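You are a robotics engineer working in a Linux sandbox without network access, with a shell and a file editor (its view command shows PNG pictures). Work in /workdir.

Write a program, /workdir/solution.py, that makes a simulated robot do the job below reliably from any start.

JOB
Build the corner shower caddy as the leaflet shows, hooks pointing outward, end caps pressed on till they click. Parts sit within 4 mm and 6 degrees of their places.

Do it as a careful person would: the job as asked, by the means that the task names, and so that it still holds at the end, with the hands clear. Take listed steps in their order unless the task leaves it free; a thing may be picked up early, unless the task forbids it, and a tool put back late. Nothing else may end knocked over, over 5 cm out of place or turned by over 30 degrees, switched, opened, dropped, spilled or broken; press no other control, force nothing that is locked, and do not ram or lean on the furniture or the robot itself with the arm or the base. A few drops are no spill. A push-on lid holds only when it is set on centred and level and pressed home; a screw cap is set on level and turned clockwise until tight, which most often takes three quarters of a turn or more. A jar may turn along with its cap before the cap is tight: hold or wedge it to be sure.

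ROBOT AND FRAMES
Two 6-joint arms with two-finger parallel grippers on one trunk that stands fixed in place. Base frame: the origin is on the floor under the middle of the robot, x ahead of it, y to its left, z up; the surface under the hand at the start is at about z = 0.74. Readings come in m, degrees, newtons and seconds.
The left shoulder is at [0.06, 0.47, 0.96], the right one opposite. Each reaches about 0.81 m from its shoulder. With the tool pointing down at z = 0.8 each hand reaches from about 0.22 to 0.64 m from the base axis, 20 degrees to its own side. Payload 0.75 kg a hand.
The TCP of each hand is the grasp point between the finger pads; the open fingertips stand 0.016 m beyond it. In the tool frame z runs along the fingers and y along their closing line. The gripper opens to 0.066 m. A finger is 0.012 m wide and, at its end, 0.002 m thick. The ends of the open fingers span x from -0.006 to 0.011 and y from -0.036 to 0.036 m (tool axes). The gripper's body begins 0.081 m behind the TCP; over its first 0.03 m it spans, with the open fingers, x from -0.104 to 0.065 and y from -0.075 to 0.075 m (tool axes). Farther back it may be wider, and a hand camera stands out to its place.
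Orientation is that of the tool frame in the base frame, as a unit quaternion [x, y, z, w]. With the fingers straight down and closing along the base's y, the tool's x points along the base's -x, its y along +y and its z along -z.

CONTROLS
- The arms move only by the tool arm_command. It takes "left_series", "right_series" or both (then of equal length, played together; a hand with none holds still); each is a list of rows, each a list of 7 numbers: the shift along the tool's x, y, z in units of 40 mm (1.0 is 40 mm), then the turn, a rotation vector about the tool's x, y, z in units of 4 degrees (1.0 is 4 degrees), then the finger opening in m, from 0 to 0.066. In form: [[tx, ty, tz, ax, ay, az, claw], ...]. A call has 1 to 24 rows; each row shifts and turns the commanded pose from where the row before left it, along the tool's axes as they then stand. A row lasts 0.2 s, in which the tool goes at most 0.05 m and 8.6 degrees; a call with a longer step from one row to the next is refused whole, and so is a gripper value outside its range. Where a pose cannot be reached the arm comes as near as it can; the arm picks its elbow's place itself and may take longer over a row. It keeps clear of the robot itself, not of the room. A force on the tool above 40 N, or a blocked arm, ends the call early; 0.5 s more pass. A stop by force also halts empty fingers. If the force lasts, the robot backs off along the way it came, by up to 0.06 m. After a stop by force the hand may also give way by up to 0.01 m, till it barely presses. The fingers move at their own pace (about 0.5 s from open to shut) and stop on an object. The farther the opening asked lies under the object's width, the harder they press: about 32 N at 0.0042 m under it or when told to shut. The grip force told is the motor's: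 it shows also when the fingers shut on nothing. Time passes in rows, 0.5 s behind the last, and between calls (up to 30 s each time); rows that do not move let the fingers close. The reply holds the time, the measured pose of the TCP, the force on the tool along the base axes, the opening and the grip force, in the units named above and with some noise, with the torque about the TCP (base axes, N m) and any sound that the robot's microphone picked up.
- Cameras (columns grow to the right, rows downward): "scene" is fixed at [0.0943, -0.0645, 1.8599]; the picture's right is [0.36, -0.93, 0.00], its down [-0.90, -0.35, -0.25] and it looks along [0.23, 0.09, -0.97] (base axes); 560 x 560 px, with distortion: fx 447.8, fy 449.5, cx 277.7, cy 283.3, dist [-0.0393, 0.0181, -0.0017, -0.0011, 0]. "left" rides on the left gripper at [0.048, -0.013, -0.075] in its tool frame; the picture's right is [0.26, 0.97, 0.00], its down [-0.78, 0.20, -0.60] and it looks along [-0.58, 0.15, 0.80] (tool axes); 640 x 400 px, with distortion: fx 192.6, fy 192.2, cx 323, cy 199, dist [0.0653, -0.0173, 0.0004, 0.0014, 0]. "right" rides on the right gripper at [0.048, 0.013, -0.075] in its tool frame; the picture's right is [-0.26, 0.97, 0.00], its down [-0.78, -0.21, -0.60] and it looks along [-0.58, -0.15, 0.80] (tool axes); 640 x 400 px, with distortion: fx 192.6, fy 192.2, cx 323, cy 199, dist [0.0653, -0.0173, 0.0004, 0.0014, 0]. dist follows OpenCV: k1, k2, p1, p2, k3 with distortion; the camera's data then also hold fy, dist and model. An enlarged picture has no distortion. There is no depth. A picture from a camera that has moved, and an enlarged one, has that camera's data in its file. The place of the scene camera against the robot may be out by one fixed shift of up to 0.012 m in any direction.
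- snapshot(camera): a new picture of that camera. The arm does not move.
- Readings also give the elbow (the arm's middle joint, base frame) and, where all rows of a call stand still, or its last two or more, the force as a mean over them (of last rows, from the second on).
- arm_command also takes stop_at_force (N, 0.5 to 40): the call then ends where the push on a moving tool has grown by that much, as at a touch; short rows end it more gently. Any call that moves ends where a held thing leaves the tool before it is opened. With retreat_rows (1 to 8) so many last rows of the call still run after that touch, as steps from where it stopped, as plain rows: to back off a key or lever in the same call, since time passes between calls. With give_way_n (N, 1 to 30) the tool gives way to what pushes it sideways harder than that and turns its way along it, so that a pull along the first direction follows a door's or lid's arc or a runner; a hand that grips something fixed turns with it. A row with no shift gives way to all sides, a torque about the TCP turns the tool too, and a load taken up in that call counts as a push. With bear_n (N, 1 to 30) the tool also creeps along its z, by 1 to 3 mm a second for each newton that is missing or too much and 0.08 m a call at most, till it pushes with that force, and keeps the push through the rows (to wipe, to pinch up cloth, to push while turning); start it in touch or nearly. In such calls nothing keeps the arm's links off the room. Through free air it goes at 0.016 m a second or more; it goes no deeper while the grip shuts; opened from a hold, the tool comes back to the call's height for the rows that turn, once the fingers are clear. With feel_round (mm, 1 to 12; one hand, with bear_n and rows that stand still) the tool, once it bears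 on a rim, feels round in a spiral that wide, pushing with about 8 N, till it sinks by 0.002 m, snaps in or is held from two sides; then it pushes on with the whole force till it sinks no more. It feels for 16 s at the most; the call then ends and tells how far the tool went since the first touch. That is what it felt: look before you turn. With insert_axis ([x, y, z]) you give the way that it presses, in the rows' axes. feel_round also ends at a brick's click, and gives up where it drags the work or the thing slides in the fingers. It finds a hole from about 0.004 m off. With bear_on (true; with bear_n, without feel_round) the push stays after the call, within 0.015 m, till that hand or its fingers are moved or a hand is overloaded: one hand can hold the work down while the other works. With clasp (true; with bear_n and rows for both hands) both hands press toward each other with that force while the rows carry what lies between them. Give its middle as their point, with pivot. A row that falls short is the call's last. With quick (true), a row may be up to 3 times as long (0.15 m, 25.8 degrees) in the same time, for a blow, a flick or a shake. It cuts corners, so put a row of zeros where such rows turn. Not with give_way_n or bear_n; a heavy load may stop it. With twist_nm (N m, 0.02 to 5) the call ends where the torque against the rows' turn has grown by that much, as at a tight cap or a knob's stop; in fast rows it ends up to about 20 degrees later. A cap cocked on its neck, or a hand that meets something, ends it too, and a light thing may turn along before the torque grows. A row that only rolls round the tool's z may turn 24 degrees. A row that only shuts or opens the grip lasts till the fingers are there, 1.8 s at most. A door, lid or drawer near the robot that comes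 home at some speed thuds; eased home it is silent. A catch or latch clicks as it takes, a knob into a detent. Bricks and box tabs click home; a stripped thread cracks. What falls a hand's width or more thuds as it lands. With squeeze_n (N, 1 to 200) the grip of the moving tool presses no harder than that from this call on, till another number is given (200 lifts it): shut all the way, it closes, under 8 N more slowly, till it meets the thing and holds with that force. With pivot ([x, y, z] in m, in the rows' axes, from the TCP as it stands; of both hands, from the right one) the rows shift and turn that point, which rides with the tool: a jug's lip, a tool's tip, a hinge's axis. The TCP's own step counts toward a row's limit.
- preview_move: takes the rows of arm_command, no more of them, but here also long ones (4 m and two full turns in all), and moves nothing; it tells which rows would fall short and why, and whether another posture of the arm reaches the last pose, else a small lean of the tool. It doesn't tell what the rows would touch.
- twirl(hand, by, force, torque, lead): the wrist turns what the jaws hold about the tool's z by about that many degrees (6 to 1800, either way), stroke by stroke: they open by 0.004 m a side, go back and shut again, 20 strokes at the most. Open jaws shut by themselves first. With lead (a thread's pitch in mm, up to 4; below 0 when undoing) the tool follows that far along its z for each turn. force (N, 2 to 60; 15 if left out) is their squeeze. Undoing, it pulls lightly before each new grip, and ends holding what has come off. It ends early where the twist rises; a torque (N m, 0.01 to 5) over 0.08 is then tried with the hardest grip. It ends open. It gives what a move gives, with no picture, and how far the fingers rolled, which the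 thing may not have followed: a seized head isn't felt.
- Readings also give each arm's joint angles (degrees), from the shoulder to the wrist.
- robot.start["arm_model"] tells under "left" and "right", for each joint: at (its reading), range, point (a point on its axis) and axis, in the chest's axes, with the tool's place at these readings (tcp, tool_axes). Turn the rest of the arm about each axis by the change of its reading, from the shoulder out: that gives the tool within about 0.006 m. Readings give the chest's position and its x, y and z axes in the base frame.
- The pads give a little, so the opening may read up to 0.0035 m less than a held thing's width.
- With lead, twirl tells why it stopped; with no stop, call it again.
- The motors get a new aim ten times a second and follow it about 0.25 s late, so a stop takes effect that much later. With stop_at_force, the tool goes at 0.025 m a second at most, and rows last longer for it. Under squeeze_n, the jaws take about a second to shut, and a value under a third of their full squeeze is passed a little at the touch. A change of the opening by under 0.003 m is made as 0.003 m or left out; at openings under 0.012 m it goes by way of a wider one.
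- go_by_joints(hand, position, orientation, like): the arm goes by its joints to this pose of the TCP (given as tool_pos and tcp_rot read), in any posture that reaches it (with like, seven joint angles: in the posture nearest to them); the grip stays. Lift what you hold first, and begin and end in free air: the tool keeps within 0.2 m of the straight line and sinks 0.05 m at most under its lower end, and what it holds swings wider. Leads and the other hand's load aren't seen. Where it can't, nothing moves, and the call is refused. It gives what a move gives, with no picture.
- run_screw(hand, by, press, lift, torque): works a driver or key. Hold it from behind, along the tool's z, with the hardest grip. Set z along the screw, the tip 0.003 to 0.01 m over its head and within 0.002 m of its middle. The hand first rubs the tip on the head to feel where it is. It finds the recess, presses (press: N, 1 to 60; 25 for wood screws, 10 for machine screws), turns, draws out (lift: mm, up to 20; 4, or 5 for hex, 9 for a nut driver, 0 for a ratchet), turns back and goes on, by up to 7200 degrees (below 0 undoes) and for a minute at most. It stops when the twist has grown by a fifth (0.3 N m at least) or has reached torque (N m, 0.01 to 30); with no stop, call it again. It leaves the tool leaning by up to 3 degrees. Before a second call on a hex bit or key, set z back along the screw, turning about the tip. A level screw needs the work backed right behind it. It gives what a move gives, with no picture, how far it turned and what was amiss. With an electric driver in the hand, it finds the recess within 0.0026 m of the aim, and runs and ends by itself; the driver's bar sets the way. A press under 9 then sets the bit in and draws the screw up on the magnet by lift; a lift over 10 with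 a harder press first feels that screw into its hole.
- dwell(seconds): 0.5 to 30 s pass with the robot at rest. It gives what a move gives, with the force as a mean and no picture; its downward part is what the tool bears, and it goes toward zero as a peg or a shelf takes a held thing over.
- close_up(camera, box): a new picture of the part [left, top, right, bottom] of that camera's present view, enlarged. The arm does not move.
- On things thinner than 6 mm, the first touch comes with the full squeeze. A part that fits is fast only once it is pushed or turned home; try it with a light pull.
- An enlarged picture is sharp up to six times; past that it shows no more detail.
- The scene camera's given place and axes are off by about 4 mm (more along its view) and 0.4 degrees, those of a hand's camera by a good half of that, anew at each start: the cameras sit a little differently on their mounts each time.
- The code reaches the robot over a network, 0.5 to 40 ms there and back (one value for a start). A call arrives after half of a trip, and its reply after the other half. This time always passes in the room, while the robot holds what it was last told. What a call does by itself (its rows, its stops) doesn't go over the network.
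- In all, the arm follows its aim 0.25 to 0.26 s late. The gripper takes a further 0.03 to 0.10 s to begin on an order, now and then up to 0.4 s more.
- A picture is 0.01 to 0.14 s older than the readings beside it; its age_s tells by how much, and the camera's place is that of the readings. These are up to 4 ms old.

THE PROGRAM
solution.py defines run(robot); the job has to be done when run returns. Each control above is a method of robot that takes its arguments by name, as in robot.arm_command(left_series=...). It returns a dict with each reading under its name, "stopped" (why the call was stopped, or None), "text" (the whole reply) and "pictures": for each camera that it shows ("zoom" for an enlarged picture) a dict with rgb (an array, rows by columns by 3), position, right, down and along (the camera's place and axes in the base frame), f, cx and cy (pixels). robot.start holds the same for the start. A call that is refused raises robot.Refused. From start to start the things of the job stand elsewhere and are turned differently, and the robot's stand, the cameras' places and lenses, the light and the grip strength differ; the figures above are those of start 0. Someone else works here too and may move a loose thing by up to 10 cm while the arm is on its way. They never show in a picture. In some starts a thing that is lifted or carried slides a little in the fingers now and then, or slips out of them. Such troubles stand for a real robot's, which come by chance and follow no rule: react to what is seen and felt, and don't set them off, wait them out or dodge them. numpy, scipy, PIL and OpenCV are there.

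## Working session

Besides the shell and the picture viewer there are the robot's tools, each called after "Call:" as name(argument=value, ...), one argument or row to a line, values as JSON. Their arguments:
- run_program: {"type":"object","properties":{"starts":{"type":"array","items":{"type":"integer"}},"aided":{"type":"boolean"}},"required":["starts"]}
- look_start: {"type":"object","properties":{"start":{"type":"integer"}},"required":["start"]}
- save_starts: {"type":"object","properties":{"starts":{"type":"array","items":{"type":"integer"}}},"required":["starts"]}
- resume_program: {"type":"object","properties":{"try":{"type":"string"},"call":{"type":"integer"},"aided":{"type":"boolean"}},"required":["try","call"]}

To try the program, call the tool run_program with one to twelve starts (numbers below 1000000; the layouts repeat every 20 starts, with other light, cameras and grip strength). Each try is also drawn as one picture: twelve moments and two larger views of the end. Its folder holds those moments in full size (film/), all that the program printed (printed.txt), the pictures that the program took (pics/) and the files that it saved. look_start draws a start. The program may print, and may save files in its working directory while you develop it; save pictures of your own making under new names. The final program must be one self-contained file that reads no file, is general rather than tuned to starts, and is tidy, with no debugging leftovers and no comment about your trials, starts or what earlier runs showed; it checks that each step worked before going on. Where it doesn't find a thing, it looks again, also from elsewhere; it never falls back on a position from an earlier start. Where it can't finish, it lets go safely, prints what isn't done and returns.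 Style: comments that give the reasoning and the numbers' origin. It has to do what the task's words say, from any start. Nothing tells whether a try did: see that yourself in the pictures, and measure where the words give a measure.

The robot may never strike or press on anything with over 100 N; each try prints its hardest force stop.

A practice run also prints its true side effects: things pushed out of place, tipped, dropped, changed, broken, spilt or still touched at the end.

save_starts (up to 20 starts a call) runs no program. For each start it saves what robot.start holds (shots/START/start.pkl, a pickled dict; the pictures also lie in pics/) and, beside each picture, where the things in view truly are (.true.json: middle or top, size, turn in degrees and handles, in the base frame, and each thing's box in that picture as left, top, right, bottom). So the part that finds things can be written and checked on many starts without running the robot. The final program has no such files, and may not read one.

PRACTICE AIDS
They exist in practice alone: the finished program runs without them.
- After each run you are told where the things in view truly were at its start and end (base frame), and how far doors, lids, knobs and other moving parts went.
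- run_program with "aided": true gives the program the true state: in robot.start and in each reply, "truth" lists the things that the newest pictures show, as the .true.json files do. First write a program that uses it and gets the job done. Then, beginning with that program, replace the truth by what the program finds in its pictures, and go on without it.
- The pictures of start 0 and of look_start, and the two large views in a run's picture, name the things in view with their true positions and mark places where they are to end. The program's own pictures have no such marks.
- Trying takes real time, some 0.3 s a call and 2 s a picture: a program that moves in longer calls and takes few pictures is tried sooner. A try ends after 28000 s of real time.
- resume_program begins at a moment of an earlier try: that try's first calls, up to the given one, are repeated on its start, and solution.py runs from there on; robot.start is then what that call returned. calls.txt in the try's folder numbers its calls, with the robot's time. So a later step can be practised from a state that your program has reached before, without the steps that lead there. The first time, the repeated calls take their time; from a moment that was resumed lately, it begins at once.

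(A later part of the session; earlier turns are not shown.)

```bash
cd /workdir && ./lg.sh 027_start1 664 725 | cut -c1-190 | grep -vE "match|travel|review "; echo; ./lg.sh 027_start3 112 150 | cut -c1-190 | grep -vE "match|travel|review "; echo;  ./lg.sh 027_start5 130 146 | cut -c1-190 | grep -vE "travel|review "
```

```text
664 1175 lower 6.0 [-0.8 0.39 4.99] [1.6, 1.3, 5.0]
669 1190 look check drain grid [0.99 0.94] rest [0.9 0.8]
669 1190 truth drain grid [ 5.22 -3.34 -0.03] yaw -0.09 tilt 0.09 0
669 1190 CHECK drain grid [1.3 1.86 0.01 0.13]
669 1190 FIT soap
669 1190 choose soap 9.76 ('right', (([-16., 0., 12.]), 30, 40))
671 1195 look pick soap [0.98] rest [0.]
671 1195 truth soap [ 3.57 -3.93 -0.04] yaw -0.24 tilt 0.12 0
674 1198 at grasp [-0.94 1. 0.49]
675 1199 width 38.8 40 [-0.74 1.1 0.31] 30.8
681 1212 look hover soap [0.84 0.94] rest [0.89 0.83]
681 1212 truth soap [ 4.4 -3.81 0.83] yaw -0.25 tilt 0.4 1
681 1212 hover [ 2.42 19.41 0.38 0.09] grip [ 0.9 -0.11 -0.57 -0.28 0.53 -0.39] width 38.8
685 1219 look hover soap [0.92 0.8 ] rest [0.88 0.86]
685 1219 truth soap [ 4.43 -3.3 0.36] yaw -0.11 tilt 0.65 0
685 1219 hover [0.41 0.02 0.63 0.07] grip [ 0.82 -0.09 -0.39 -0.11 0.54 -0.52] width 38.8
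686 1222 lower 1 [0.59 1.15 0.77] [4.1, 2.1, 6.3]
687 1226 lower -2 [1.62 2.71 0.63] [4.8, 3.9, 10.7]
692 1237 look check soap [0.94 0.98] rest [0.87 0.84]
692 1237 truth soap [ 5.01 -3.45 0.97] yaw -0.07 tilt 0.43 0
692 1237 CHECK soap [3.02 0.7 0.61 0.75]
692 1237 MISHAP the soap does not sit right
693 1238 REVIEW
697 1243 look check base [0.64 0.71] rest [0.89 0.83]
697 1243 truth base [ 4.78 -4.74 0.17] yaw -0.13 tilt 0.06 0
697 1244 FIT soap
697 1244 choose soap 9.84 ('left', (([-16., 0., 13.]), 50, 40))
700 1249 look pick soap [0.96] rest [0.89]
700 1249 truth soap [ 5.24 -3.1 1.09] yaw -0.24 tilt 0.16 0
703 1252 at grasp [ 1.96 0.02 -0.01]
704 1258 width 39.2 40 [ 1.63 -0.37 -0.27] 31.0
708 1266 look hover soap [0.74 0.95] rest [0.93 0.82]
708 1266 truth soap [ 4.19 -4.16 0.39] yaw -0.62 tilt 0.56 0
708 1266 hover [ 2.28 15.96 0.31 2.26] grip [-0.86 -0.07 0.56 1.82 -0.18 1.2 ] width 39.2
712 1273 look hover soap [0.73 0.78] rest [0.86 0.79]
712 1273 truth soap [ 4.97 -3.75 0.27] yaw -0.89 tilt 0.29 0
712 1273 hover [0.78 0.11 0.13 0.43] grip [-0.79 -0.09 0.37 1.69 -0.13 1.09] width 39.2
713 1275 lower 1 [-0.59 -0.45 1.98] [0.9, -0.5, 3.6]
714 1278 lower -2 [-0.63 -1.09 1.02] [-1.9, 2.3, 5.3]
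719 1286 look check soap [0.98 0.93] rest [0.9 0.8]
719 1286 truth soap [ 4.14 -3.64 1.05] yaw 0.16 tilt 0.16 0
719 1286 CHECK soap [2.33 0.72 0.37 0.41]
719 1286 REVIEW
723 1291 look check base [0.71 0.75] rest [0.88 0.83]
723 1291 truth base [ 4.81 -3.83 0.17] yaw -0.1 tilt 0.06 0
725 1295 PRINT The caddy is built.
725 1295 END; waited 1041.4

119 215 look check base [0.9 0.69] rest [0.82 0.55]
119 215 truth base [6.32 4.44 0.02] yaw 0.84 tilt 0.04 0
119 215 CHECK base [2.95 0.02 0.04 1.16]
119 215 FIT drip pan
119 215 choose drip pan 6.17 ('left', (([ 0., 0., 16.]), 10, 56))
123 222 look pick drip pan [0.85] rest [0.]
123 222 truth drip pan [-30.53 -4.71 -0.11] yaw 1.01 tilt 0.03 0
126 224 MISHAP the fingers met something on their way to the drip pan
128 226 REVIEW
132 230 look check base [0.91 0.82] rest [0.7 0.8]
132 230 truth base [ 5.22 4.53 -0.07] yaw 0.88 tilt 0.04 0
132 230 FIT drip pan
132 231 choose drip pan 6.17 ('left', (([ 0., 0., 16.]), 10, 56))
135 235 look pick drip pan [0.12] rest [0.]
135 235 truth drip pan [-78.35 -19.03 -0.14] yaw 0.2 tilt 0.01 0
136 236 look pick drip pan [0.14] rest [0.]
136 236 truth drip pan [-64.37 -5.17 2.13] yaw 0.04 tilt 2.62 0
136 236 MISHAP the drip pan is not where it was
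141 240 CONFIRM drip pan 0.96 [0.55 0.53 0.74] 0
141 241 REVIEW
145 244 look check base [0.91 0.81] rest [0.82 0.81]
145 244 truth base [ 5.08 4.59 -0.07] yaw 0.91 tilt 0.04 0
145 245 FIT drip pan
145 245 choose drip pan 6.87 ('left', (([ 0., 0., 16.]), 10, 56))
147 248 look pick drip pan [0.79] rest [0.]
147 248 truth drip pan [-1.78 5.73 -0.08] yaw 0.52 tilt 0.26 0
150 250 at grasp [-0.5 -1.43 -0.13]

133 227 look check base [0.76 0.82] rest [0.85 0.81]
133 227 truth base [ 0.19 4.17 -0.06] yaw 0.63 tilt 0.06 0
133 227 CHECK base [4.17 0.06 0.06 1.63]
133 227 FIT drip pan
133 228 choose drip pan 6.19 ('left', (([ 0., 0., 16.]), 10, 56))
135 231 look pick drip pan [0.04] rest [0.96]
135 231 truth drip pan [ 80.83 -45.74 0.04] yaw -3.87 tilt 0.03 0
136 232 look pick drip pan [0.05] rest [0.97]
136 232 truth drip pan [ 76.36 -43.61 -0.03] yaw -10.91 tilt 0.92 0
136 232 MISHAP the drip pan is not where it was
144 242 crossing [0.37 0.53 0.74] 0.0 [0.38 0.53 0.74]
145 259 FALLEN drip pan 0.79 [0.38 0.53 0.74] 1 [8.96 6.66 2.7 2.37 4.78 3.07]
145 259 truth drip pan [ 1.47 4.18 -0.85] yaw 0.82 tilt 0.75 0
145 259 REVIEW
```

```bash
cd /workdir && grep -hE "CHECK (drain grid|soap \[|soap pan|brush pot|drip pan)" runs/02[17]*/log.txt | awk '{$1="";$2="";print}' | sort | cut -c1-60 | column -c 200; grep -hE -B8 "CHECK soap \[" runs/02[17]*/log.txt | grep lower
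```

```text
809 1261     lower 1 [-0.27  0.12  0.99] [2.1, 2.4, 4.5]
810 1265     lower -2 [0.24 0.87 1.07] [2.7, 2.6, 8.3]
675 1057     lower 1 [0.49 0.27 1.39] [0.3, -0.1, 3.9]
676 1059     lower -2 [0.93 0.63 0.18] [1.3, 1.3, 4.7]
710 1111     lower 1 [-1.61  0.59  0.54] [-2.9, -3.2, 3.1]
711 1114     lower -2 [-0.94  1.84  0.28] [0.5, -0.3, 6.6]
738 1150     lower 1 [ 1.19 -0.17  1.38] [1.2, -0.5, 3.9]
739 1153     lower -2 [ 1.41 -1.02  0.58] [1.7, -0.9, 5.4]
768 1210     lower 1 [ 0.01 -0.42  1.17] [0.9, -0.6, 2.7]
769 1213     lower -2 [0.11 0.22 0.9 ] [1.8, -0.8, 6.0]
702 1063     lower 1 [ 0.09 -0.18  1.75] [1.1, 0.5, 3.4]
703 1066     lower -2 [0.26 0.41 0.88] [1.4, 2.6, 5.9]
686 1222     lower 1 [0.59 1.15 0.77] [4.1, 2.1, 6.3]
687 1226     lower -2 [1.62 2.71 0.63] [4.8, 3.9, 10.7]
713 1275     lower 1 [-0.59 -0.45  1.98] [0.9, -0.5, 3.6]
714 1278     lower -2 [-0.63 -1.09  1.02] [-1.9, 2.3, 5.3]
739 1236     lower 1 [0.17 0.62 2.29] [0.7, 1.1, 5.4]
740 1238     lower -2 [1.01 0.89 1.56] [3.5, 4.0, 7.4]
704 1198     lower 1 [-0.52  0.19  1.8 ] [0.2, 1.7, 3.9]
705 1201     lower -2 [-0.15  0.85  0.71] [1.3, 2.6, 5.1]
666 1150     lower 1 [0.08 0.28 1.14] [1.4, 1.2, 4.0]
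667 1154     lower -2 [1.12 1.36 0.85] [3.4, 3.2, 7.8]bash: column: command not found
```

```bash
cd /workdir && for n in "drain grid" "soap" "soap pan" "brush pot" "drip pan" "hook" "end cap"; do echo "$n: $(grep -hE "CHECK $n \[" runs/02[17]*/log.txt | sed 's/.*\[ *//' | awk '{printf "%s/%s ",$1,$2}')"; done
```

```text
drain grid: 2.84/1.9 1.32/1.77 1.37/1.93 1.3/1.86 1.15/1.84 1.64/1.91 1.54/1.91 
soap: 1.79/0.61 3.31/2.66 3.93/0.5 3.05/0.69 1.35/0.64 1.96/0.54 3.02/0.7 2.33/0.72 1.52/0.56 0.37/0.73 1.37/0.8 
soap pan: 0.14/0.14 1.11/0.53 0.54/0.27 0.64/0.42 0.54/0.52 0.62/0.34 0.54/0.64 
brush pot: 1.17/0.66 0.9/0.8 1.22/0.67 0.91/0.65 1.03/0.6 0.18/0.63 0.2/0.7 
drip pan: 0.21/0.3 0.94/0.29 0.43/0.24 1.76/0.29 0.5/0.36 0.14/0.36 0.43/0.16 1.44/0.43 0.57/0.22 0.18/0.01 0.6/0.09 
hook: 1.31/0.1 5.32/10.53 1.35/0.01 3.53/9.11 1.29/0.06 1.51/0.14 1.28/0.07 1.31/0.18 1.28/0.04 0.82/0. 0.23/0.3 0.36/0.36 0.5/0.28 0.39/0.38 0.24/0.32 0.17/0.45 0.19/0.13 0.3/0.42 0.19/0.32 0.31/0.42 
end cap: 0.61/0.59 0.46/0.33 0.57/0.33 0.82/0.51 0.38/0.48 0.9/0.42 0.17/0.61 0.05/0.42 0.59/0.3 0.22/0.43 0.21/0.48 0.24/0.36 0.52/0.33 0.45/0.35 0.36/0.49 0.29/0.39 0.36/0.46 0.29/0.47 0.43/0.41 0.51/0.43 0.11/0.37 0.46/0.38 
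```

```bash
cd /workdir && python3 - <<'E'
p='dev/s6_task.py';s=open(p).read()
s=s.replace('''        return self.on.thing.T @ self.local if self.on else self.local
''','''        if not self.on:
            return self.local
        # What was dropped into its seat has play there. Half of that is made up for.
        support = self.on.thing.T
        play = (self.on.T - support)[:3, 3] * [1, 1, 0] * bool(self.on.drop)
        return pose(play / 2) @ support @ self.local
''')
s=s.replace("shift(z=PAN_FLOOR), 18, drop=6)","shift(z=GRID_SEAT), 16, drop=4)")
s=s.replace('''            Place([bench.soap], grid, shift(z=GRID_HEIGHT), 1)]''','''            Place([bench.soap], grid, shift(z=GRID_HEIGHT), 1, drop=0.5)]  # pressed down, it would skid''')
s=s.replace('''            add(-fin, 0, 15, 0, 46, 58, 25, fin / 10)
''','''            add(-fin, 0, 15, 0, 46, 58, 25, fin / 10)
        add(-14.2, 0, 19, 0, 46, 58, 25, 6)  # high enough to lift it out of its pan again
''')
s=s.replace("off > [3, 3, 2 if thing in bench.trays else 5.3, 5]","off > [2.5, 3, 2 if thing in bench.trays else 5.3, 5]")
open(p,'w').write(s)
p='dev/s2_parts.py';s=open(p).read()
s=s.replace("HOOK_PIN, PAN_FLOOR, GRID_HEIGHT = 14.6, 2.0, 25.0","HOOK_PIN, GRID_SEAT, GRID_HEIGHT = 14.6, 3.9, 25.0").replace("(7, PAN_FLOOR)]","(7, 2)]")
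open(p,'w').write(s)
E
cat > dev/patch.py <<'E'
PLANS={20:[('long leg','pick'),('hook','pick'),('brush pot','hover'),('soap','hover')],
21:[('drip pan','hover'),('hook','hover'),('short leg','hover'),('drain grid','hover')],
22:[('long leg','hover'),('hook shelf','hover'),('end cap','hover'),('soap pan','hover')],
23:[('hook','pick'),('short leg','pick'),('soap shelf','hover'),('brush pot','pick')],
24:[('hook','hover'),('end cap','pick'),('cap','weak')],
26:[('hook','pick'),('hook','pick'),('cap','weak'),('drain grid','pick')]}
todo=list(PLANS[START]);_deliver,_travel,_press=Handler.deliver,Bench.travel,Handler.press
def drop(arm,when):
    if arm.held and (arm.held.name,when) in todo and getattr(arm,'delivering',0):
        todo.remove((arm.held.name,when));dev.note('DROPPING',arm.held.name,when)
        h=arm.held;arm.held=None;arm.set_fingers(arm.width+7);arm.set_fingers(arm.opening)
        if h.name.endswith('leg') or h.name=='brush pot': arm.slide(lifted(arm.hand.T,50))
        arm.held=h;arm.set_fingers(0)
def deliver(self,arm,place):
    arm.delivering=bool(place.on)
    try: return _deliver(self,arm,place)
    finally: arm.delivering=False
def travel(self,arm,*a,**k):
    drop(arm,'pick');_travel(self,arm,*a,**k);drop(arm,'hover')
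def press(self,arm,forces):
    if arm.held and ('cap','weak') in todo: dev.note('DROPPING weak press');return
    _press(self,arm,forces)
Handler.deliver,Bench.travel,Handler.press=deliver,travel,press
E
python3 build.py; timeout 200 python3 dev/mock.py 7
```

```text
7 [] The caddy is built. calls 404 aside 4 room 22.07 t 63
```

Call:
run_program(
  starts=[20,21,22,23,24,26],
  aided=true,
)

```text
start 20: the program ran to its end; ended at 976 s after 501 calls; force stops 0; side effects: none; picture: runs/029_start20/film.png
truly, at the start (base frame, m): caddy base middle [0.503, -0.004, 0.753], turned -91.0 degrees; hook shelf middle [0.46, 0.277, 0.75], turned -91.0 degrees; soap shelf middle [0.468, -0.336, 0.75], turned -93.0 degrees; long leg middle [0.32, 0.445, 0.812], turned -93.0 degrees; short leg middle [0.317, 0.395, 0.797], turned -93.0 degrees; long leg middle [0.311, 0.295, 0.812], turned -93.0 degrees; short leg middle [0.314, 0.345, 0.797], turned -93.0 degrees; long leg middle [0.308, 0.246, 0.812], turned -93.0 degrees; short leg middle [0.305, 0.196, 0.797], turned -93.0 degrees; flannel hook middle [0.289, -0.371, 0.777], turned -95.0 degrees; flannel hook middle [0.283, -0.43, 0.777], turned -95.0 degrees; drip pan middle [0.329, 0.098, 0.751], turned -6.0 degrees; soap pan middle [0.286, -0.013, 0.75], turned 5.0 degrees; drain grid middle [0.338, -0.107, 0.752], turned 17.0 degrees; rose soap middle [0.274, -0.19, 0.75], turned 5.0 degrees; brush pot middle [0.322, -0.279, 0.775], turned -80.0 degrees
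truly, at the end (base frame, m): caddy base middle [0.391, 0.001, 0.753], turned -89.0 degrees; hook shelf middle [0.386, 0.0, 0.86], turned -89.0 degrees; soap shelf middle [0.468, -0.336, 0.75], turned -93.0 degrees; long leg middle [0.359, -0.102, 0.812], turned -69.0 degrees; short leg middle [0.316, 0.395, 0.797], turned -94.0 degrees; long leg middle [0.356, 0.103, 0.812], turned -71.0 degrees; short leg middle [0.313, 0.345, 0.797], turned -94.0 degrees; long leg middle [0.46, 0.001, 0.812], turned 155.0 degrees; short leg middle [0.304, 0.196, 0.797], turned -94.0 degrees; flannel hook middle [0.268, -0.358, 0.756], turned 87.0 degrees; flannel hook middle [0.282, -0.431, 0.777], turned -95.0 degrees; drip pan middle [0.363, 0.0, 0.757], turned -89.0 degrees; soap pan middle [0.522, -0.185, 0.75], turned 90.0 degrees; drain grid middle [0.456, -0.505, 0.752], turned -61.0 degrees; rose soap middle [0.274, -0.19, 0.75], turned 5.0 degrees; brush pot middle [0.322, -0.279, 0.775], turned -80.0 degrees

start 21: the program ran to its end; ended at 209 s after 70 calls; force stops 0; side effects: none; picture: runs/029_start21/film.png
truly, at the start (base frame, m): caddy base middle [0.604, -0.019, 0.753], turned -102.0 degrees; hook shelf middle [0.618, 0.31, 0.75], turned -91.0 degrees; soap shelf middle [0.628, -0.339, 0.75], turned -99.0 degrees; long leg middle [0.424, 0.401, 0.812], turned -100.0 degrees; short leg middle [0.416, 0.352, 0.797], turned -100.0 degrees; long leg middle [0.399, 0.253, 0.812], turned -100.0 degrees; short leg middle [0.408, 0.302, 0.797], turned -100.0 degrees; long leg middle [0.391, 0.204, 0.812], turned -100.0 degrees; short leg middle [0.383, 0.155, 0.797], turned -100.0 degrees; flannel hook middle [0.423, -0.44,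 0.777], turned -100.0 degrees; flannel hook middle [0.412, -0.499, 0.777], turned -100.0 degrees; drip pan middle [0.402, 0.06, 0.751], turned -8.0 degrees; soap pan middle [0.383, -0.031, 0.75], turned 5.0 degrees; drain grid middle [0.365, -0.112, 0.752], turned 7.0 degrees; rose soap middle [0.427, -0.198, 0.75], turned 9.0 degrees; brush pot middle [0.472, -0.292, 0.775], turned -104.0 degrees
truly, at the end (base frame, m): caddy base middle [0.604, -0.019, 0.753], turned -102.0 degrees; hook shelf middle [0.618, 0.31, 0.75], turned -91.0 degrees; soap shelf middle [0.628, -0.339, 0.75], turned -99.0 degrees; long leg middle [0.424, 0.401, 0.812], turned -100.0 degrees; short leg middle [0.416, 0.352, 0.797], turned -100.0 degrees; long leg middle [0.399, 0.253, 0.812], turned -100.0 degrees; short leg middle [0.408, 0.302, 0.797], turned -100.0 degrees; long leg middle [0.391, 0.204, 0.812], turned -100.0 degrees; short leg middle [0.383, 0.155, 0.797], turned -100.0 degrees; flannel hook middle [0.423, -0.44, 0.777], turned -100.0 degrees; flannel hook middle [0.412, -0.499, 0.777], turned -100.0 degrees; drip pan middle [0.402, 0.06, 0.751], turned -8.0 degrees; soap pan middle [0.383, -0.031, 0.75], turned 5.0 degrees; drain grid middle [0.439, -0.153, 0.752], turned 8.0 degrees; rose soap middle [0.395, -0.249, 0.75], turned -30.0 degrees; brush pot middle [0.472, -0.292, 0.775], turned -104.0 degrees

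start 22: the program ran to its end; ended at 345 s after 201 calls; force stops 0; side effects: none; picture: runs/029_start22/film.png
truly, at the start (base frame, m): caddy base middle [0.605, -0.026, 0.753], turned -97.0 degrees; hook shelf middle [0.628, 0.281, 0.75], turned -110.0 degrees; soap shelf middle [0.599, -0.36, 0.75], turned -77.0 degrees; long leg middle [0.403, 0.447, 0.812], turned -84.0 degrees; short leg middle [0.409, 0.398, 0.797], turned -84.0 degrees; long leg middle [0.42, 0.298, 0.812], turned -84.0 degrees; short leg middle [0.414, 0.348, 0.797], turned -84.0 degrees; long leg middle [0.425, 0.248, 0.812], turned -84.0 degrees; short leg middle [0.43, 0.199, 0.797], turned -84.0 degrees; flannel hook middle [0.416, -0.403, 0.777], turned -77.0 degrees; flannel hook middle [0.429, -0.462, 0.777], turned -77.0 degrees; drip pan middle [0.381, 0.088, 0.751], turned 20.0 degrees; soap pan middle [0.363, -0.055, 0.75], turned -10.0 degrees; drain grid middle [0.444, -0.166, 0.752], turned 20.0 degrees; rose soap middle [0.355, -0.197, 0.75], turned -7.0 degrees; brush pot middle [0.367, -0.272, 0.775], turned -107.0 degrees
truly, at the end (base frame, m): caddy base middle [0.407, -0.004, 0.753], turned -92.0 degrees; hook shelf middle [0.628, 0.281, 0.75], turned -110.0 degrees; soap shelf middle [0.599, -0.36, 0.75], turned -77.0 degrees; long leg middle [0.403, 0.448, 0.812], turned -84.0 degrees; short leg middle [0.408, 0.398, 0.797], turned -84.0 degrees; long leg middle [0.419, 0.299, 0.812], turned -84.0 degrees; short leg middle [0.414, 0.348, 0.797], turned -84.0 degrees; long leg middle [0.476, -0.006, 0.812], turned -51.0 degrees; short leg middle [0.43, 0.199, 0.797], turned -84.0 degrees; flannel hook middle [0.416, -0.403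, 0.777], turned -77.0 degrees; flannel hook middle [0.429, -0.462, 0.777], turned -77.0 degrees; drip pan middle [0.38, -0.004, 0.757], turned -92.0 degrees; soap pan middle [0.438, -0.584, 0.75], turned 30.0 degrees; drain grid middle [0.489, -0.203, 0.752], turned -31.0 degrees; rose soap middle [0.459, -0.282, 0.75], turned -30.0 degrees; brush pot middle [0.367, -0.272, 0.775], turned -107.0 degrees

start 23: the program ran to its end; ended at 687 s after 386 calls; force stops 0; side effects: none; picture: runs/029_start23/film.png
truly, at the start (base frame, m): caddy base middle [0.573, -0.04, 0.753], turned -87.0 degrees; hook shelf middle [0.569, 0.285, 0.75], turned -84.0 degrees; soap shelf middle [0.585, -0.364, 0.75], turned -86.0 degrees; long leg middle [0.389, 0.417, 0.812], turned -83.0 degrees; short leg middle [0.395, 0.367, 0.797], turned -83.0 degrees; long leg middle [0.406, 0.268, 0.812], turned -83.0 degrees; short leg middle [0.4, 0.318, 0.797], turned -83.0 degrees; long leg middle [0.412, 0.218, 0.812], turned -83.0 degrees; short leg middle [0.418, 0.169, 0.797], turned -83.0 degrees; flannel hook middle [0.41, -0.423, 0.777], turned -107.0 degrees; flannel hook middle [0.392, -0.48, 0.777], turned -107.0 degrees; drip pan middle [0.39, 0.069, 0.751], turned -7.0 degrees; soap pan middle [0.394, -0.018, 0.75], turned 14.0 degrees; drain grid middle [0.362, -0.109, 0.752], turned 0.0 degrees; rose soap middle [0.395, -0.184, 0.75], turned -7.0 degrees; brush pot middle [0.414, -0.302, 0.775], turned -86.0 degrees
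truly, at the end (base frame, m): caddy base middle [0.402, -0.003, 0.753], turned -92.0 degrees; hook shelf middle [0.397, -0.004, 0.86], turned -92.0 degrees; soap shelf middle [0.585, -0.364, 0.75], turned -86.0 degrees; long leg middle [0.365, -0.105, 0.812], turned -56.0 degrees; short leg middle [0.393, 0.367, 0.797], turned -84.0 degrees; long leg middle [0.371, 0.1, 0.812], turned -75.0 degrees; short leg middle [0.399, 0.318, 0.797], turned -84.0 degrees; long leg middle [0.471, -0.005, 0.812], turned -47.0 degrees; short leg middle [0.416, 0.169, 0.797], turned -83.0 degrees; flannel hook middle [0.363, -0.417, 0.756], turned 155.0 degrees; flannel hook middle [0.392, -0.481, 0.777], turned -107.0 degrees; drip pan middle [0.374, -0.003, 0.757], turned -91.0 degrees; soap pan middle [0.428, -0.6, 0.75], turned 29.0 degrees; drain grid middle [0.432, -0.209, 0.752], turned 90.0 degrees; rose soap middle [0.352, -0.226, 0.75], turned 89.0 degrees; brush pot middle [0.414, -0.302, 0.775], turned -86.0 degrees

start 24: the program ran to its end; ended at 857 s after 535 calls; force stops 0; side effects: cc hook0 on the floor; picture: runs/029_start24/film.png
truly, at the start (base frame, m): caddy base middle [0.61, -0.056, 0.753], turned -89.0 degrees; hook shelf middle [0.562, 0.247, 0.75], turned -86.0 degrees; soap shelf middle [0.606, -0.366, 0.75], turned -84.0 degrees; long leg middle [0.389, 0.382, 0.812], turned -86.0 degrees; short leg middle [0.392, 0.332, 0.797], turned -86.0 degrees; long leg middle [0.398, 0.232, 0.812], turned -86.0 degrees; short leg middle [0.395, 0.282, 0.797], turned -86.0 degrees; long leg middle [0.401, 0.182, 0.812], turned -86.0 degrees; short leg middle [0.404, 0.132, 0.797], turned -86.0 degrees; flannel hook middle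 [0.393, -0.413, 0.777], turned -86.0 degrees; flannel hook middle [0.396, -0.473, 0.777], turned -86.0 degrees; drip pan middle [0.398, 0.052, 0.751], turned 1.0 degrees; soap pan middle [0.371, -0.03, 0.75], turned 12.0 degrees; drain grid middle [0.406, -0.116, 0.752], turned -6.0 degrees; rose soap middle [0.437, -0.19, 0.75], turned -8.0 degrees; brush pot middle [0.356, -0.287, 0.775], turned -82.0 degrees
truly, at the end (base frame, m): caddy base middle [0.411, -0.056, 0.753], turned -92.0 degrees; hook shelf middle [0.407, -0.055, 0.86], turned -92.0 degrees; soap shelf middle [0.606, -0.366, 0.75], turned -84.0 degrees; long leg middle [0.374, -0.157, 0.812], turned -62.0 degrees; short leg middle [0.391, 0.333, 0.797], turned -87.0 degrees; long leg middle [0.381, 0.048, 0.812], turned -54.0 degrees; short leg middle [0.394, 0.283, 0.797], turned -87.0 degrees; long leg middle [0.48, -0.058, 0.812], turned -150.0 degrees; short leg middle [0.403, 0.133, 0.797], turned -87.0 degrees; flannel hook middle [0.726, 0.266, 0.006], turned 160.0 degrees; flannel hook middle [0.396, -0.473, 0.777], turned -86.0 degrees; drip pan middle [0.382, -0.055, 0.757], turned -92.0 degrees; soap pan middle [0.505, -0.503, 0.75], turned 29.0 degrees; drain grid middle [0.442, -0.576, 0.752], turned -61.0 degrees; rose soap middle [0.443, -0.306, 0.75], turned -31.0 degrees; brush pot middle [0.356, -0.287, 0.775], turned -82.0 degrees

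start 26: the program ran to its end; ended at 610 s after 370 calls; force stops 0; side effects: none; picture: runs/029_start26/film.png
truly, at the start (base frame, m): caddy base middle [0.614, -0.029, 0.753], turned -84.0 degrees; hook shelf middle [0.578, 0.289, 0.75], turned -64.0 degrees; soap shelf middle [0.598, -0.367, 0.75], turned -97.0 degrees; long leg middle [0.357, 0.426, 0.812], turned -83.0 degrees; short leg middle [0.363, 0.376, 0.797], turned -83.0 degrees; long leg middle [0.375, 0.277, 0.812], turned -83.0 degrees; short leg middle [0.369, 0.327, 0.797], turned -83.0 degrees; long leg middle [0.381, 0.227, 0.812], turned -83.0 degrees; short leg middle [0.387, 0.178, 0.797], turned -83.0 degrees; flannel hook middle [0.416, -0.428, 0.777], turned -101.0 degrees; flannel hook middle [0.404, -0.486, 0.777], turned -101.0 degrees; drip pan middle [0.39, 0.073, 0.751], turned -12.0 degrees; soap pan middle [0.422, -0.012, 0.75], turned 2.0 degrees; drain grid middle [0.409, -0.097, 0.752], turned -16.0 degrees; rose soap middle [0.434, -0.168, 0.75], turned 3.0 degrees; brush pot middle [0.439, -0.273, 0.775], turned -65.0 degrees
truly, at the end (base frame, m): caddy base middle [0.412, -0.001, 0.753], turned -92.0 degrees; hook shelf middle [0.408, -0.002, 0.86], turned -92.0 degrees; soap shelf middle [0.598, -0.367, 0.75], turned -97.0 degrees; long leg middle [0.375, -0.103, 0.812], turned -61.0 degrees; short leg middle [0.363, 0.376, 0.797], turned -83.0 degrees; long leg middle [0.381, 0.102, 0.812], turned -75.0 degrees; short leg middle [0.368, 0.327, 0.797], turned -83.0 degrees; long leg middle [0.481, -0.004, 0.812], turned -47.0 degrees; short leg middle [0.386, 0.178, 0.797], turned -83.0 degrees; flannel hook middle [0.389, -0.436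, 0.766], turned -148.0 degrees; flannel hook middle [0.404, -0.486, 0.777], turned -101.0 degrees; drip pan middle [0.383, 0.0, 0.757], turned -91.0 degrees; soap pan middle [0.514, -0.537, 0.75], turned 59.0 degrees; drain grid middle [0.431, -0.608, 0.752], turned 30.0 degrees; rose soap middle [0.364, -0.226, 0.75], turned -30.0 degrees; brush pot middle [0.439, -0.273, 0.775], turned -65.0 degrees
```

```bash
cd /workdir && for s in 20 21 22 23 24 26; do echo "== $s"; grep -E "MISHAP|DROPPING|FALLEN|crossing" runs/029_start$s/log.txt | cut -c1-130 | uniq -f2 -c | head -14; done
```

```text
== 20
      1 184  333 DROPPING long leg pick
      1 188  335 MISHAP the long leg has left the fingers
      1 196  345    crossing [0.33 0.22 0.75] inf None
      1 199  350    crossing [0.37 0.24 0.76] inf None
      1 205  359    crossing [0.33 0.21 0.74] inf None
      1 208  365    crossing [0.37 0.26 0.75] inf None
      1 214  372    crossing [0.37 0.28 0.75] inf None
      1 218  379    crossing [0.39 0.2  0.74] inf None
      1 224  385    crossing [0.37 0.24 0.74] 0.0 [0.37 0.24 0.75]
      1 225  398    FALLEN long leg 0.44 [0.43 0.23 0.66] 33 [ 0.01 -1.01 -0.68 -1.42 -1.12 -1.92]
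      1 227  403    crossing [0.39 0.2  0.74] inf None
      1 233  414    crossing [0.41 0.16 0.75] inf None
      1 235  416    crossing [0.42 0.18 0.74] inf None
      1 241  423    crossing [0.38 0.32 0.75] inf None
== 21
      1  53  119 MISHAP the drain grid is not where it was
      1  60  130    crossing [ 0.45 -0.15  0.74] inf None
      1  65  139    crossing [ 0.45 -0.16  0.74] 0.01 [ 0.43 -0.16  0.77]
      1  66  184    FALLEN drain grid 0.69 [ 0.44 -0.16  0.74] 96 [1.61 4.15 5.73 2.59 0.16 0.16]
      7  66  205 MISHAP there is no way to take the drain grid where it has to go
== 22
      1 183  297 DROPPING long leg hover
      1 187  300 MISHAP the long leg has left the fingers
      4 196  310 MISHAP the right arm fell short
== 23
      1 141  241 MISHAP the left arm stopped in row 6 (left hand): the held thing left the tool; the commanded pose is now the measured on
      1 150  250    crossing [ 0.38 -0.01  0.75] inf None
      1 156  260    crossing [0.38 0.01 0.75] 0.0 [0.38 0.02 0.76]
      1 157  281    FALLEN drip pan 0.85 [0.38 0.   0.75] 0 [11.05  6.93  1.17  3.24  2.99  0.32]
      1 320  467 DROPPING hook pick
      1 323  470 MISHAP the hook has left the fingers
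      2 329  477    crossing [ 0.37 -0.42  0.75] inf None
      1 341  493    crossing [ 0.36 -0.42  0.75] inf None
      1 346  500    crossing [ 0.39 -0.42  0.75] inf None
      1 352  508 MISHAP the right arm stopped in row 22 (right hand): the arm was blocked (forearm on something outside); the commanded po
      1 357  515 MISHAP the right arm stopped in row 20 (right hand): the arm was blocked (forearm on something outside); the commanded po
      1 363  522    crossing [ 0.37 -0.42  0.75] inf None
      1 368  529    crossing [ 0.38 -0.42  0.75] inf None
      1 375  538    crossing [ 0.36 -0.42  0.75] inf None
== 24
      1  42  124 MISHAP the right arm stopped in row 7 (right hand): the held thing left the tool; the commanded pose is now the measured 
      1  66  155 MISHAP the drain grid is not where it was
      1  73  173    crossing [ 0.35 -0.12  0.74] inf None
      1  78  182    crossing [ 0.38 -0.12  0.74] inf None
      1 347  502 DROPPING hook hover
      1 350  504 MISHAP the hook has left the fingers
      4 396  554 MISHAP cannot find the hook
== 26
      1 318  417 DROPPING hook pick
      1 321  418 MISHAP the hook has left the fingers
      1 327  425    crossing [ 0.42 -0.43  0.77] inf None
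      1 331  430 MISHAP the right arm stopped in row 17 (right hand): the arm was blocked; the commanded pose is now the measured one
      1 336  436 MISHAP the right arm stopped in row 19 (right hand): the arm was blocked; the commanded pose is now the measured one
      1 341  441 MISHAP the right arm stopped in row 20 (right hand): the arm was blocked (forearm on something outside); the commanded po
      1 347  448    crossing [ 0.42 -0.43  0.77] inf None
      1 352  456    crossing [ 0.42 -0.43  0.79] 0.01 [ 0.42 -0.43  0.79]
      1 353  475    FALLEN hook 0.91 [ 0.43 -0.43  0.8 ] 16 [ 9.96 -2.59 10.01  9.99 -3.76  9.77]
      1 365  493 DROPPING hook pick
      1 368  495 MISHAP the hook has left the fingers
```

```bash
cd /workdir && grep -B2 -E "MISHAP.*blocked" runs/029_start2[36]/log.txt | grep -E "travel|TEXT" | cut -c18-260; python3 - <<'E'
import sys;sys.path.insert(0,'dev')
import harness,numpy as np
for st in (23,26):
  for n,name,kw,r in harness.calls(f'runs/029_start{st}'):
    if name=='arm_command' and r['stopped'] and 'block' in r['stopped']:
        s=list(kw)[0].split('_')[0]
        print(n,s,len(kw[s+'_series']),np.array(r[s+'_tool_pos'])*1000,r[s+'_joint angles'],r[s+'_elbow'],r[s+'_wrist_force'])
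E
./lg.sh 029_start22 183 200 | cut -c1-220 | grep -v match
```

```text
log.txt-351  507   travel right [ 0.34 -0.65  0.96] room 25.0 via 1.06 0.98 [ -53.   23.   94.   37.  107. -141.]
log.txt-352  508   TEXT ['the right forearm leant on something, up to 38 N', 'hardest press of base, trunk or arm so far: 35 N', 'stops so far: 1', 'stopped in row 22 (right hand): the arm was blocked (forearm on something outside); the comman
log.txt-356  514   travel right [ 0.35 -0.65  0.96] room 25.0 via 1.1 0.98 [ -52.   24.   93.   38.  107. -139.]
log.txt-357  515   TEXT ['the right forearm leant on something, up to 40 N', 'hardest press of base, trunk or arm so far: 35 N', 'stops so far: 2', 'stopped in row 20 (right hand): the arm was blocked (forearm on something outside); the comman
log.txt-378  542   travel right [ 0.35 -0.62  1.  ] room 25.0 via 1.04 1.02 [ -46.   12.   98.   34.  103. -133.]
log.txt-379  544   TEXT ['the right forearm leant on something, up to 43 N', 'hardest press of base, trunk or arm so far: 35 N', 'stops so far: 3', 'stopped in row 21 (right hand): the arm was blocked; the commanded pose is now the measured on
log.txt-383  550   travel right [ 0.35 -0.65  0.96] room 25.0 via 1.09 0.98 [ -52.   23.   94.   37.  107. -140.]
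log.txt-384  551   TEXT ['the right forearm leant on something, up to 60 N', 'hardest press of base, trunk or arm so far: 56 N', 'stops so far: 4', 'stopped in row 20 (right hand): the arm was blocked (forearm on something outside); the comman
log.txt-330  429   travel right [ 0.39 -0.66  1.  ] room 25.0 via 1.07 1.02 [ -49.   25.   84.   41.  109. -128.]
log.txt-331  430   TEXT ['the right forearm leant on something, up to 27 N', 'stops so far: 1', 'stopped in row 17 (right hand): the arm was blocked; the commanded pose is now the measured one']
log.txt-335  434   travel right [ 0.3  -0.62  0.98] room 25.0 via 1.08 1.0 [ -63.    2.  121.   45.   93. -130.]
log.txt-336  436   TEXT ['the right forearm leant on something, up to 15 N', 'stops so far: 2', 'stopped in row 19 (right hand): the arm was blocked; the commanded pose is now the measured one']
log.txt-340  440   travel right [ 0.3  -0.62  0.98] room 25.0 via 1.08 1.0 [ -63.    2.  121.   45.   93. -130.]
log.txt-341  441   TEXT ['the right forearm leant on something, up to 28 N', 'stops so far: 3', 'stopped in row 20 (right hand): the arm was blocked (forearm on something outside); the commanded pose is now the measured one']
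352 right 23 [ 366.6 -573.2  992.9] [-37.2, 16.4, 0.0, 95.3, 32.7, 107.2, -121.9] [0.1732, -0.5562, 1.2309] [0.2, 0.5, -0.5]
357 right 22 [ 372.8 -583.9 1003.6] [-37.5, 14.3, 0.0, 93.4, 31.3, 105.2, -114.8] [0.1652, -0.55, 1.2358] [-0.1, 1.4, -1.3]
379 right 21 [ 362.7 -581.7 1014.7] [-40.1, 9.7, 0.0, 98.0, 34.2, 102.9, -132.5] [0.144, -0.54, 1.246] [-2.8, 3.4, -3.8]
384 right 22 [ 370.  -581.5 1008.4] [-38.2, 13.1, 0.0, 94.6, 32.6, 105.2, -122.8] [0.1592, -0.548, 1.2391] [-0.4, 6.3, 7.7]
331 right 21 [ 394.8 -590.9 1018.3] [-36.1, 14.2, 0.0, 88.3, 30.8, 103.7, -94.3] [0.166, -0.5472, 1.2359] [2.5, -1.4, 1.4]
336 right 21 [ 308.2 -591.1  997.6] [-52.1, -2.1, 0.0, 116.5, 37.5, 92.6, -107.5] [0.09, -0.5082, 1.2621] [-1.9, 1.5, -1.3]
341 right 21 [ 313.9 -584.9 1004.3] [-52.2, -1.7, 0.0, 116.7, 40.8, 93.9, -115.7] [0.091, -0.5101, 1.262] [1.5, 0.8, 1.5]
183 297 DROPPING long leg hover
187 300 MISHAP the long leg has left the fingers
196 310 TEXT ['right hand out of reach, approached as far as the arm can: row 16 (row 16: joint 5 at its end (1 is at the shoulder); short by 0.014 m and 7.0 degrees)']
196 310 MISHAP the right arm fell short
198 311 TEXT ['right hand out of reach, approached as far as the arm can: row 3 (row 3: joint 5 at its end (1 is at the shoulder); short by 0.007 m and 0.0 degrees)']
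198 311 MISHAP the right arm fell short
199 312 TEXT ['right hand out of reach, approached as far as the arm can: row 3 (row 3: joint 5 at its end (1 is at the shoulder); short by 0.007 m and 0.0 degrees)']
199 312 MISHAP the right arm fell short
200 312 TEXT ['right hand out of reach, approached as far as the arm can: row 2 (row 2: joint 5 at its end (1 is at the shoulder); short by 0.004 m and 0.0 degrees)']
200 312 MISHAP the right arm fell short
```

View /workdir/runs/029_start23/film.png

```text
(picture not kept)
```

```bash
cd /workdir && cat > /tmp/wall.py <<'E'
import sys,pickle;sys.path.insert(0,'/workdir/dev')
import harness,numpy as np,cv2
ims=[]
for st in range(20):
    p=pickle.load(open(f'shots/{st}/start.pkl','rb'))['pictures']['scene']
    xs=np.arange(1.0,0.1,-.004);ys=np.arange(-.35,-.95,-.004)
    P=np.stack(np.meshgrid(xs,ys,[.74],indexing='ij'),-1)[:,:,0]-p['position'];R=np.array([p['right'],p['down'],p['along']]);C=P@R.T
    uv=cv2.projectPoints(C.reshape(-1,3),np.zeros(3),np.zeros(3),np.array([[p['f'],0,p['cx']],[0,p['fy'],p['cy']],[0,0,1]]),np.array(p['dist']))[0].reshape(*C.shape[:2],2)
    im=cv2.remap(p['rgb'],uv.astype('f4'),None,cv2.INTER_LINEAR);im=np.clip(im*(150/np.percentile(im,80)),0,255).astype('u1')
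    for y,c in ((-.6,(0,0,255)),(-.68,(0,255,0)),(-.75,(255,0,0))): u=int((-.35-y)/.004);im[::3,u]=c
    cv2.putText(im,str(st),(2,14),0,.5,(255,255,0));ims.append(im)
harness.sheet(ims,'/tmp/m.png',10)
E
python3 /tmp/wall.py
```

```text
(no output)
```

View /tmp/m.png

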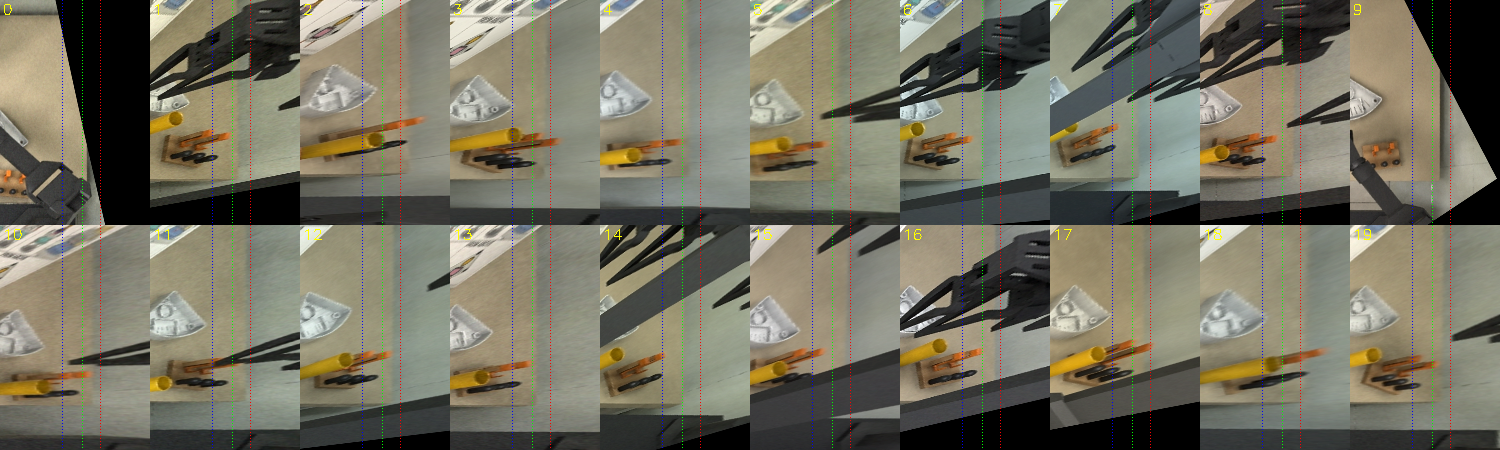

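```bash
cd /workdir && ./lg.sh 029_start21 50 66 | cut -c1-200 | grep -vE "truth|MISHAP there|ASIDE" | head -40;  ./lg.sh 029_start22 187 196 | cut -c1-200 | grep -vE "truth"; ls runs/029_start21/v | grep -E "^00[56].*jpg"
```

```text
 50 114 choose drain grid 4.17 ('right', (([-5., 0., 22.]), 10, 46))
 50 114 spot [ 0.49 -0.21 0.74] 90.0 [0. 0. 1.] True
 52 117 look pick drain grid [0.06] rest [0.76]
 53 119 look pick drain grid [0.14] rest [0.86]
 53 119 MISHAP the drain grid is not where it was
 60 130 crossing [ 0.45 -0.15 0.74] inf None
 65 139 crossing [ 0.45 -0.16 0.74] 0.01 [ 0.43 -0.16 0.77]
 66 184 FALLEN drain grid 0.69 [ 0.44 -0.16 0.74] 96 [1.61 4.15 5.73 2.59 0.16 0.16]
187 300 MISHAP the long leg has left the fingers
196 310 TEXT ['right hand out of reach, approached as far as the arm can: row 16 (row 16: joint 5 at its end (1 is at the shoulder); short by 0.014 m and 7.0 degrees)']
196 310 MISHAP the right arm fell short
0052a_pick_drain_grid.jpg
0053a_pick_drain_grid.jpg
0057a_survey.jpg
0062a_survey.jpg
0066a_fallen.jpg
0066b_fallen.jpg
```

```bash
cd /workdir && cat lg.sh; awk '$1>=53 && $1<=66' runs/029_start21/log.txt | grep -vE "truth|MISHAP there|ASIDE" | cut -c1-200 | head -30; awk '$1>=187 && $1<=196' runs/029_start22/log.txt | cut -c1-200; python3 mont.py /tmp/m.jpg 2 1 runs/029_start21/v/00{57a,62a}_survey.jpg runs/029_start21/v/0066*.jpg
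```

```text
#!/bin/bash
# lg.sh RUN [from-call] : log without the noisy lines
d=$(ls -d /workdir/runs/$1* | head -1)
awk -v n=${2:-0} -v m=${3:-99999} '$1>=n && $1<=m' $d/log.txt | grep -vE "^ *[0-9]+ +[0-9]+ +(match|guesses|travel|try|review)" | sed 's/array//g; s/  */ /g' | cut -c1-170
 53  119    match ['drain grid'] [0.09 0.09 0.14]
 53  119   look pick drain grid [0.14] rest [0.86]
 53  119 MISHAP the drain grid is not where it was
 55  121   travel right [ 0.33 -0.2   1.03] room 25.0 via 0.85 1.05 [ 44.  -8. 108.   4.  61.   0.]
 57  123    match ['hook shelf', 'soap shelf'] [0.74]
 57  123   guesses drain grid 0.6092681 [(array([0.21, 0.06]), [120, 0, 36, 84]), (array([0.25, 0.  ]), [132, 24, 168, 84]), (array([0.21, 0.14]), [156])]
 57  124    match ['drain grid'] [0.06 0.07 0.03]
 57  124    match ['drain grid'] [0.24 0.18 0.17]
 57  124    match ['drain grid'] [0.06 0.06 0.05]
 57  124    match ['drain grid'] [0.24 0.14 0.13]
 57  124    match ['drain grid'] [0.1  0.07 0.07]
 57  125    match ['drain grid'] [0.06 0.08 0.12]
 57  125    match ['drain grid'] [0.08 0.1  0.11]
 57  125    match ['drain grid'] [0.13 0.15 0.14]
 57  125    match ['drain grid'] [0.05 0.07 0.05]
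 58  127   travel right [ 0.55 -0.37  0.95] room 25.0 via 1.05 0.97 [  -5.   48.   53.   52.  107. -116.]
 60  130    match ['hook shelf', 'soap shelf'] [0.78]
 60  130    crossing [ 0.45 -0.15  0.74] inf None
 60  130   travel right [ 0.34 -0.14  1.02] room 25.0 via 0.96 1.04 [ 49.  -1. 103.   3.  53.   0.]
 62  133    match ['hook shelf', 'soap shelf'] [0.78]
 62  133   guesses drain grid 0.6256058 [(array([0.21, 0.13]), [120, 0, 36, 84]), (array([0.21, 0.2 ]), [120]), (array([0.27, 0.04]), [120, 156, 84, 12, 48])]
 62  133    match ['drain grid'] [0.08 0.06 0.06]
 62  133    match ['drain grid'] [0.06 0.06 0.05]
 62  133    match ['drain grid'] [0.04 0.05 0.03]
 62  134    match ['drain grid'] [0.16 0.14 0.14]
 62  134    match ['drain grid'] [0.02 0.03 0.03]
 62  134    match ['drain grid'] [0.09 0.07 0.08]
 62  134    match ['drain grid'] [0.1  0.07 0.07]
 62  134    match ['drain grid'] [0.13 0.12 0.14]
 62  135    match ['drain grid'] [0.07 0.06 0.04]
187  300 MISHAP the long leg has left the fingers
189  302   travel right [ 0.34 -0.33  1.03] room 25.0 via 1.03 1.05 [ 26. -18. 115.   1.  69.  -0.]
190  304   travel left [0.38 0.11 1.07] room 25.0 via 0.96 1.09 [-48.   3.  90.  -2.  56.  -2.]
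192  306    match ['hook shelf', 'soap shelf'] [0.72]
192  306   guesses long leg 0.6741257 [(array([ 0.29, -0.16]), [0]), (array([ 0.51, -0.04]), [0])]
192  306    match ['long leg'] [0.1 0.1 0.1]
192  306    match ['long leg'] [0.28 0.26 0.26]
194  307   travel left [0.34 0.33 1.03] room 25.0 via 1.09 1.05 [-26. -18. 116.  -2.  68.  -1.]
195  309   travel right [0.57 0.17 0.95] room 25.0 via 1.05 0.97 [ 56.  73.  11. -34. 145. 136.]
196  310   TEXT ['right hand out of reach, approached as far as the arm can: row 16 (row 16: joint 5 at its end (1 is at the shoulder); short by 0.014 m and 7.0 degrees)']
196  310 MISHAP the right arm fell short
```

View /tmp/m.jpg

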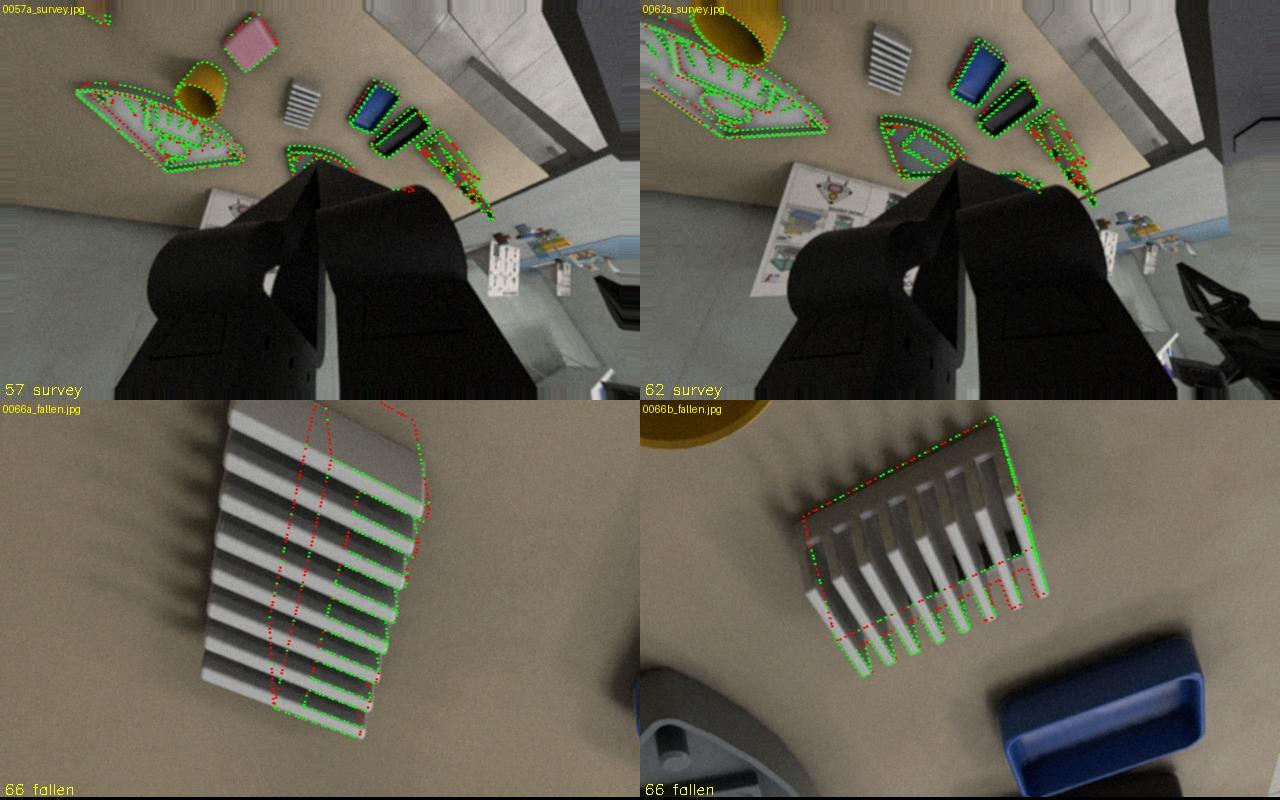

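```bash
cd /workdir && cat > dev/tseek.py <<'E'
"""replay a recorded search with the run's own code and keep every wide view with the estimate"""
import os,sys,pickle,glob
os.environ['OMP_NUM_THREADS']='1'
sys.path.insert(0,'/workdir/dev')
import harness,numpy as np,cv2
run,n,last=sys.argv[1],int(sys.argv[2]),int(sys.argv[3]);run='/workdir/runs/'+run
m=harness.load(open(run+'/source.py').read());dev=m.dev;out='/tmp/seek/'+sys.argv[1];dev.open(out)
R=harness.Replay(run,dev,n);b,f=dev.unsnap(f'{run}/v/{n:04d}_mishap.pkl',R)
loc=m.Bench.locate
def locate(self,arm):
    v=loc(self,arm);dev.snap(self,'wide',(v,arm,self.missing(),dev.truth))
    if R.n>=last: sys.exit()
    return v
m.Bench.locate=locate
while 1:
    try: f.recover();break
    except m.Mishap as e: print(e)
E
(python3 dev/tseek.py 029_start21 53 65; python3 dev/tseek.py 029_start23 323 346; python3 dev/tseek.py 029_start23 141 156; python3 dev/tseek.py 029_start26 321 327) 2>&1 | tail -3 & (python3 dev/tseek.py 029_start20 188 218; python3 dev/tseek.py 029_start24 66 78) 2>&1 | tail -3; wait; ls /tmp/seek/*/v/*wide.pkl | wc -l;  grep -E "MISHAP|DROPPING|FALLEN|CONFIRM" runs/029_start20/log.txt | tail -n +12| cut -c1-130 | uniq -f2 -c; grep -E "MISHAP|DROPPING|FALLEN|CONFIRM" runs/029_start26/log.txt | tail -5 | cut -c1-200
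```

```text
Still running in the background as job /tmp/bash_jobs.1000/9937a176a9fc (pid 7877).
```

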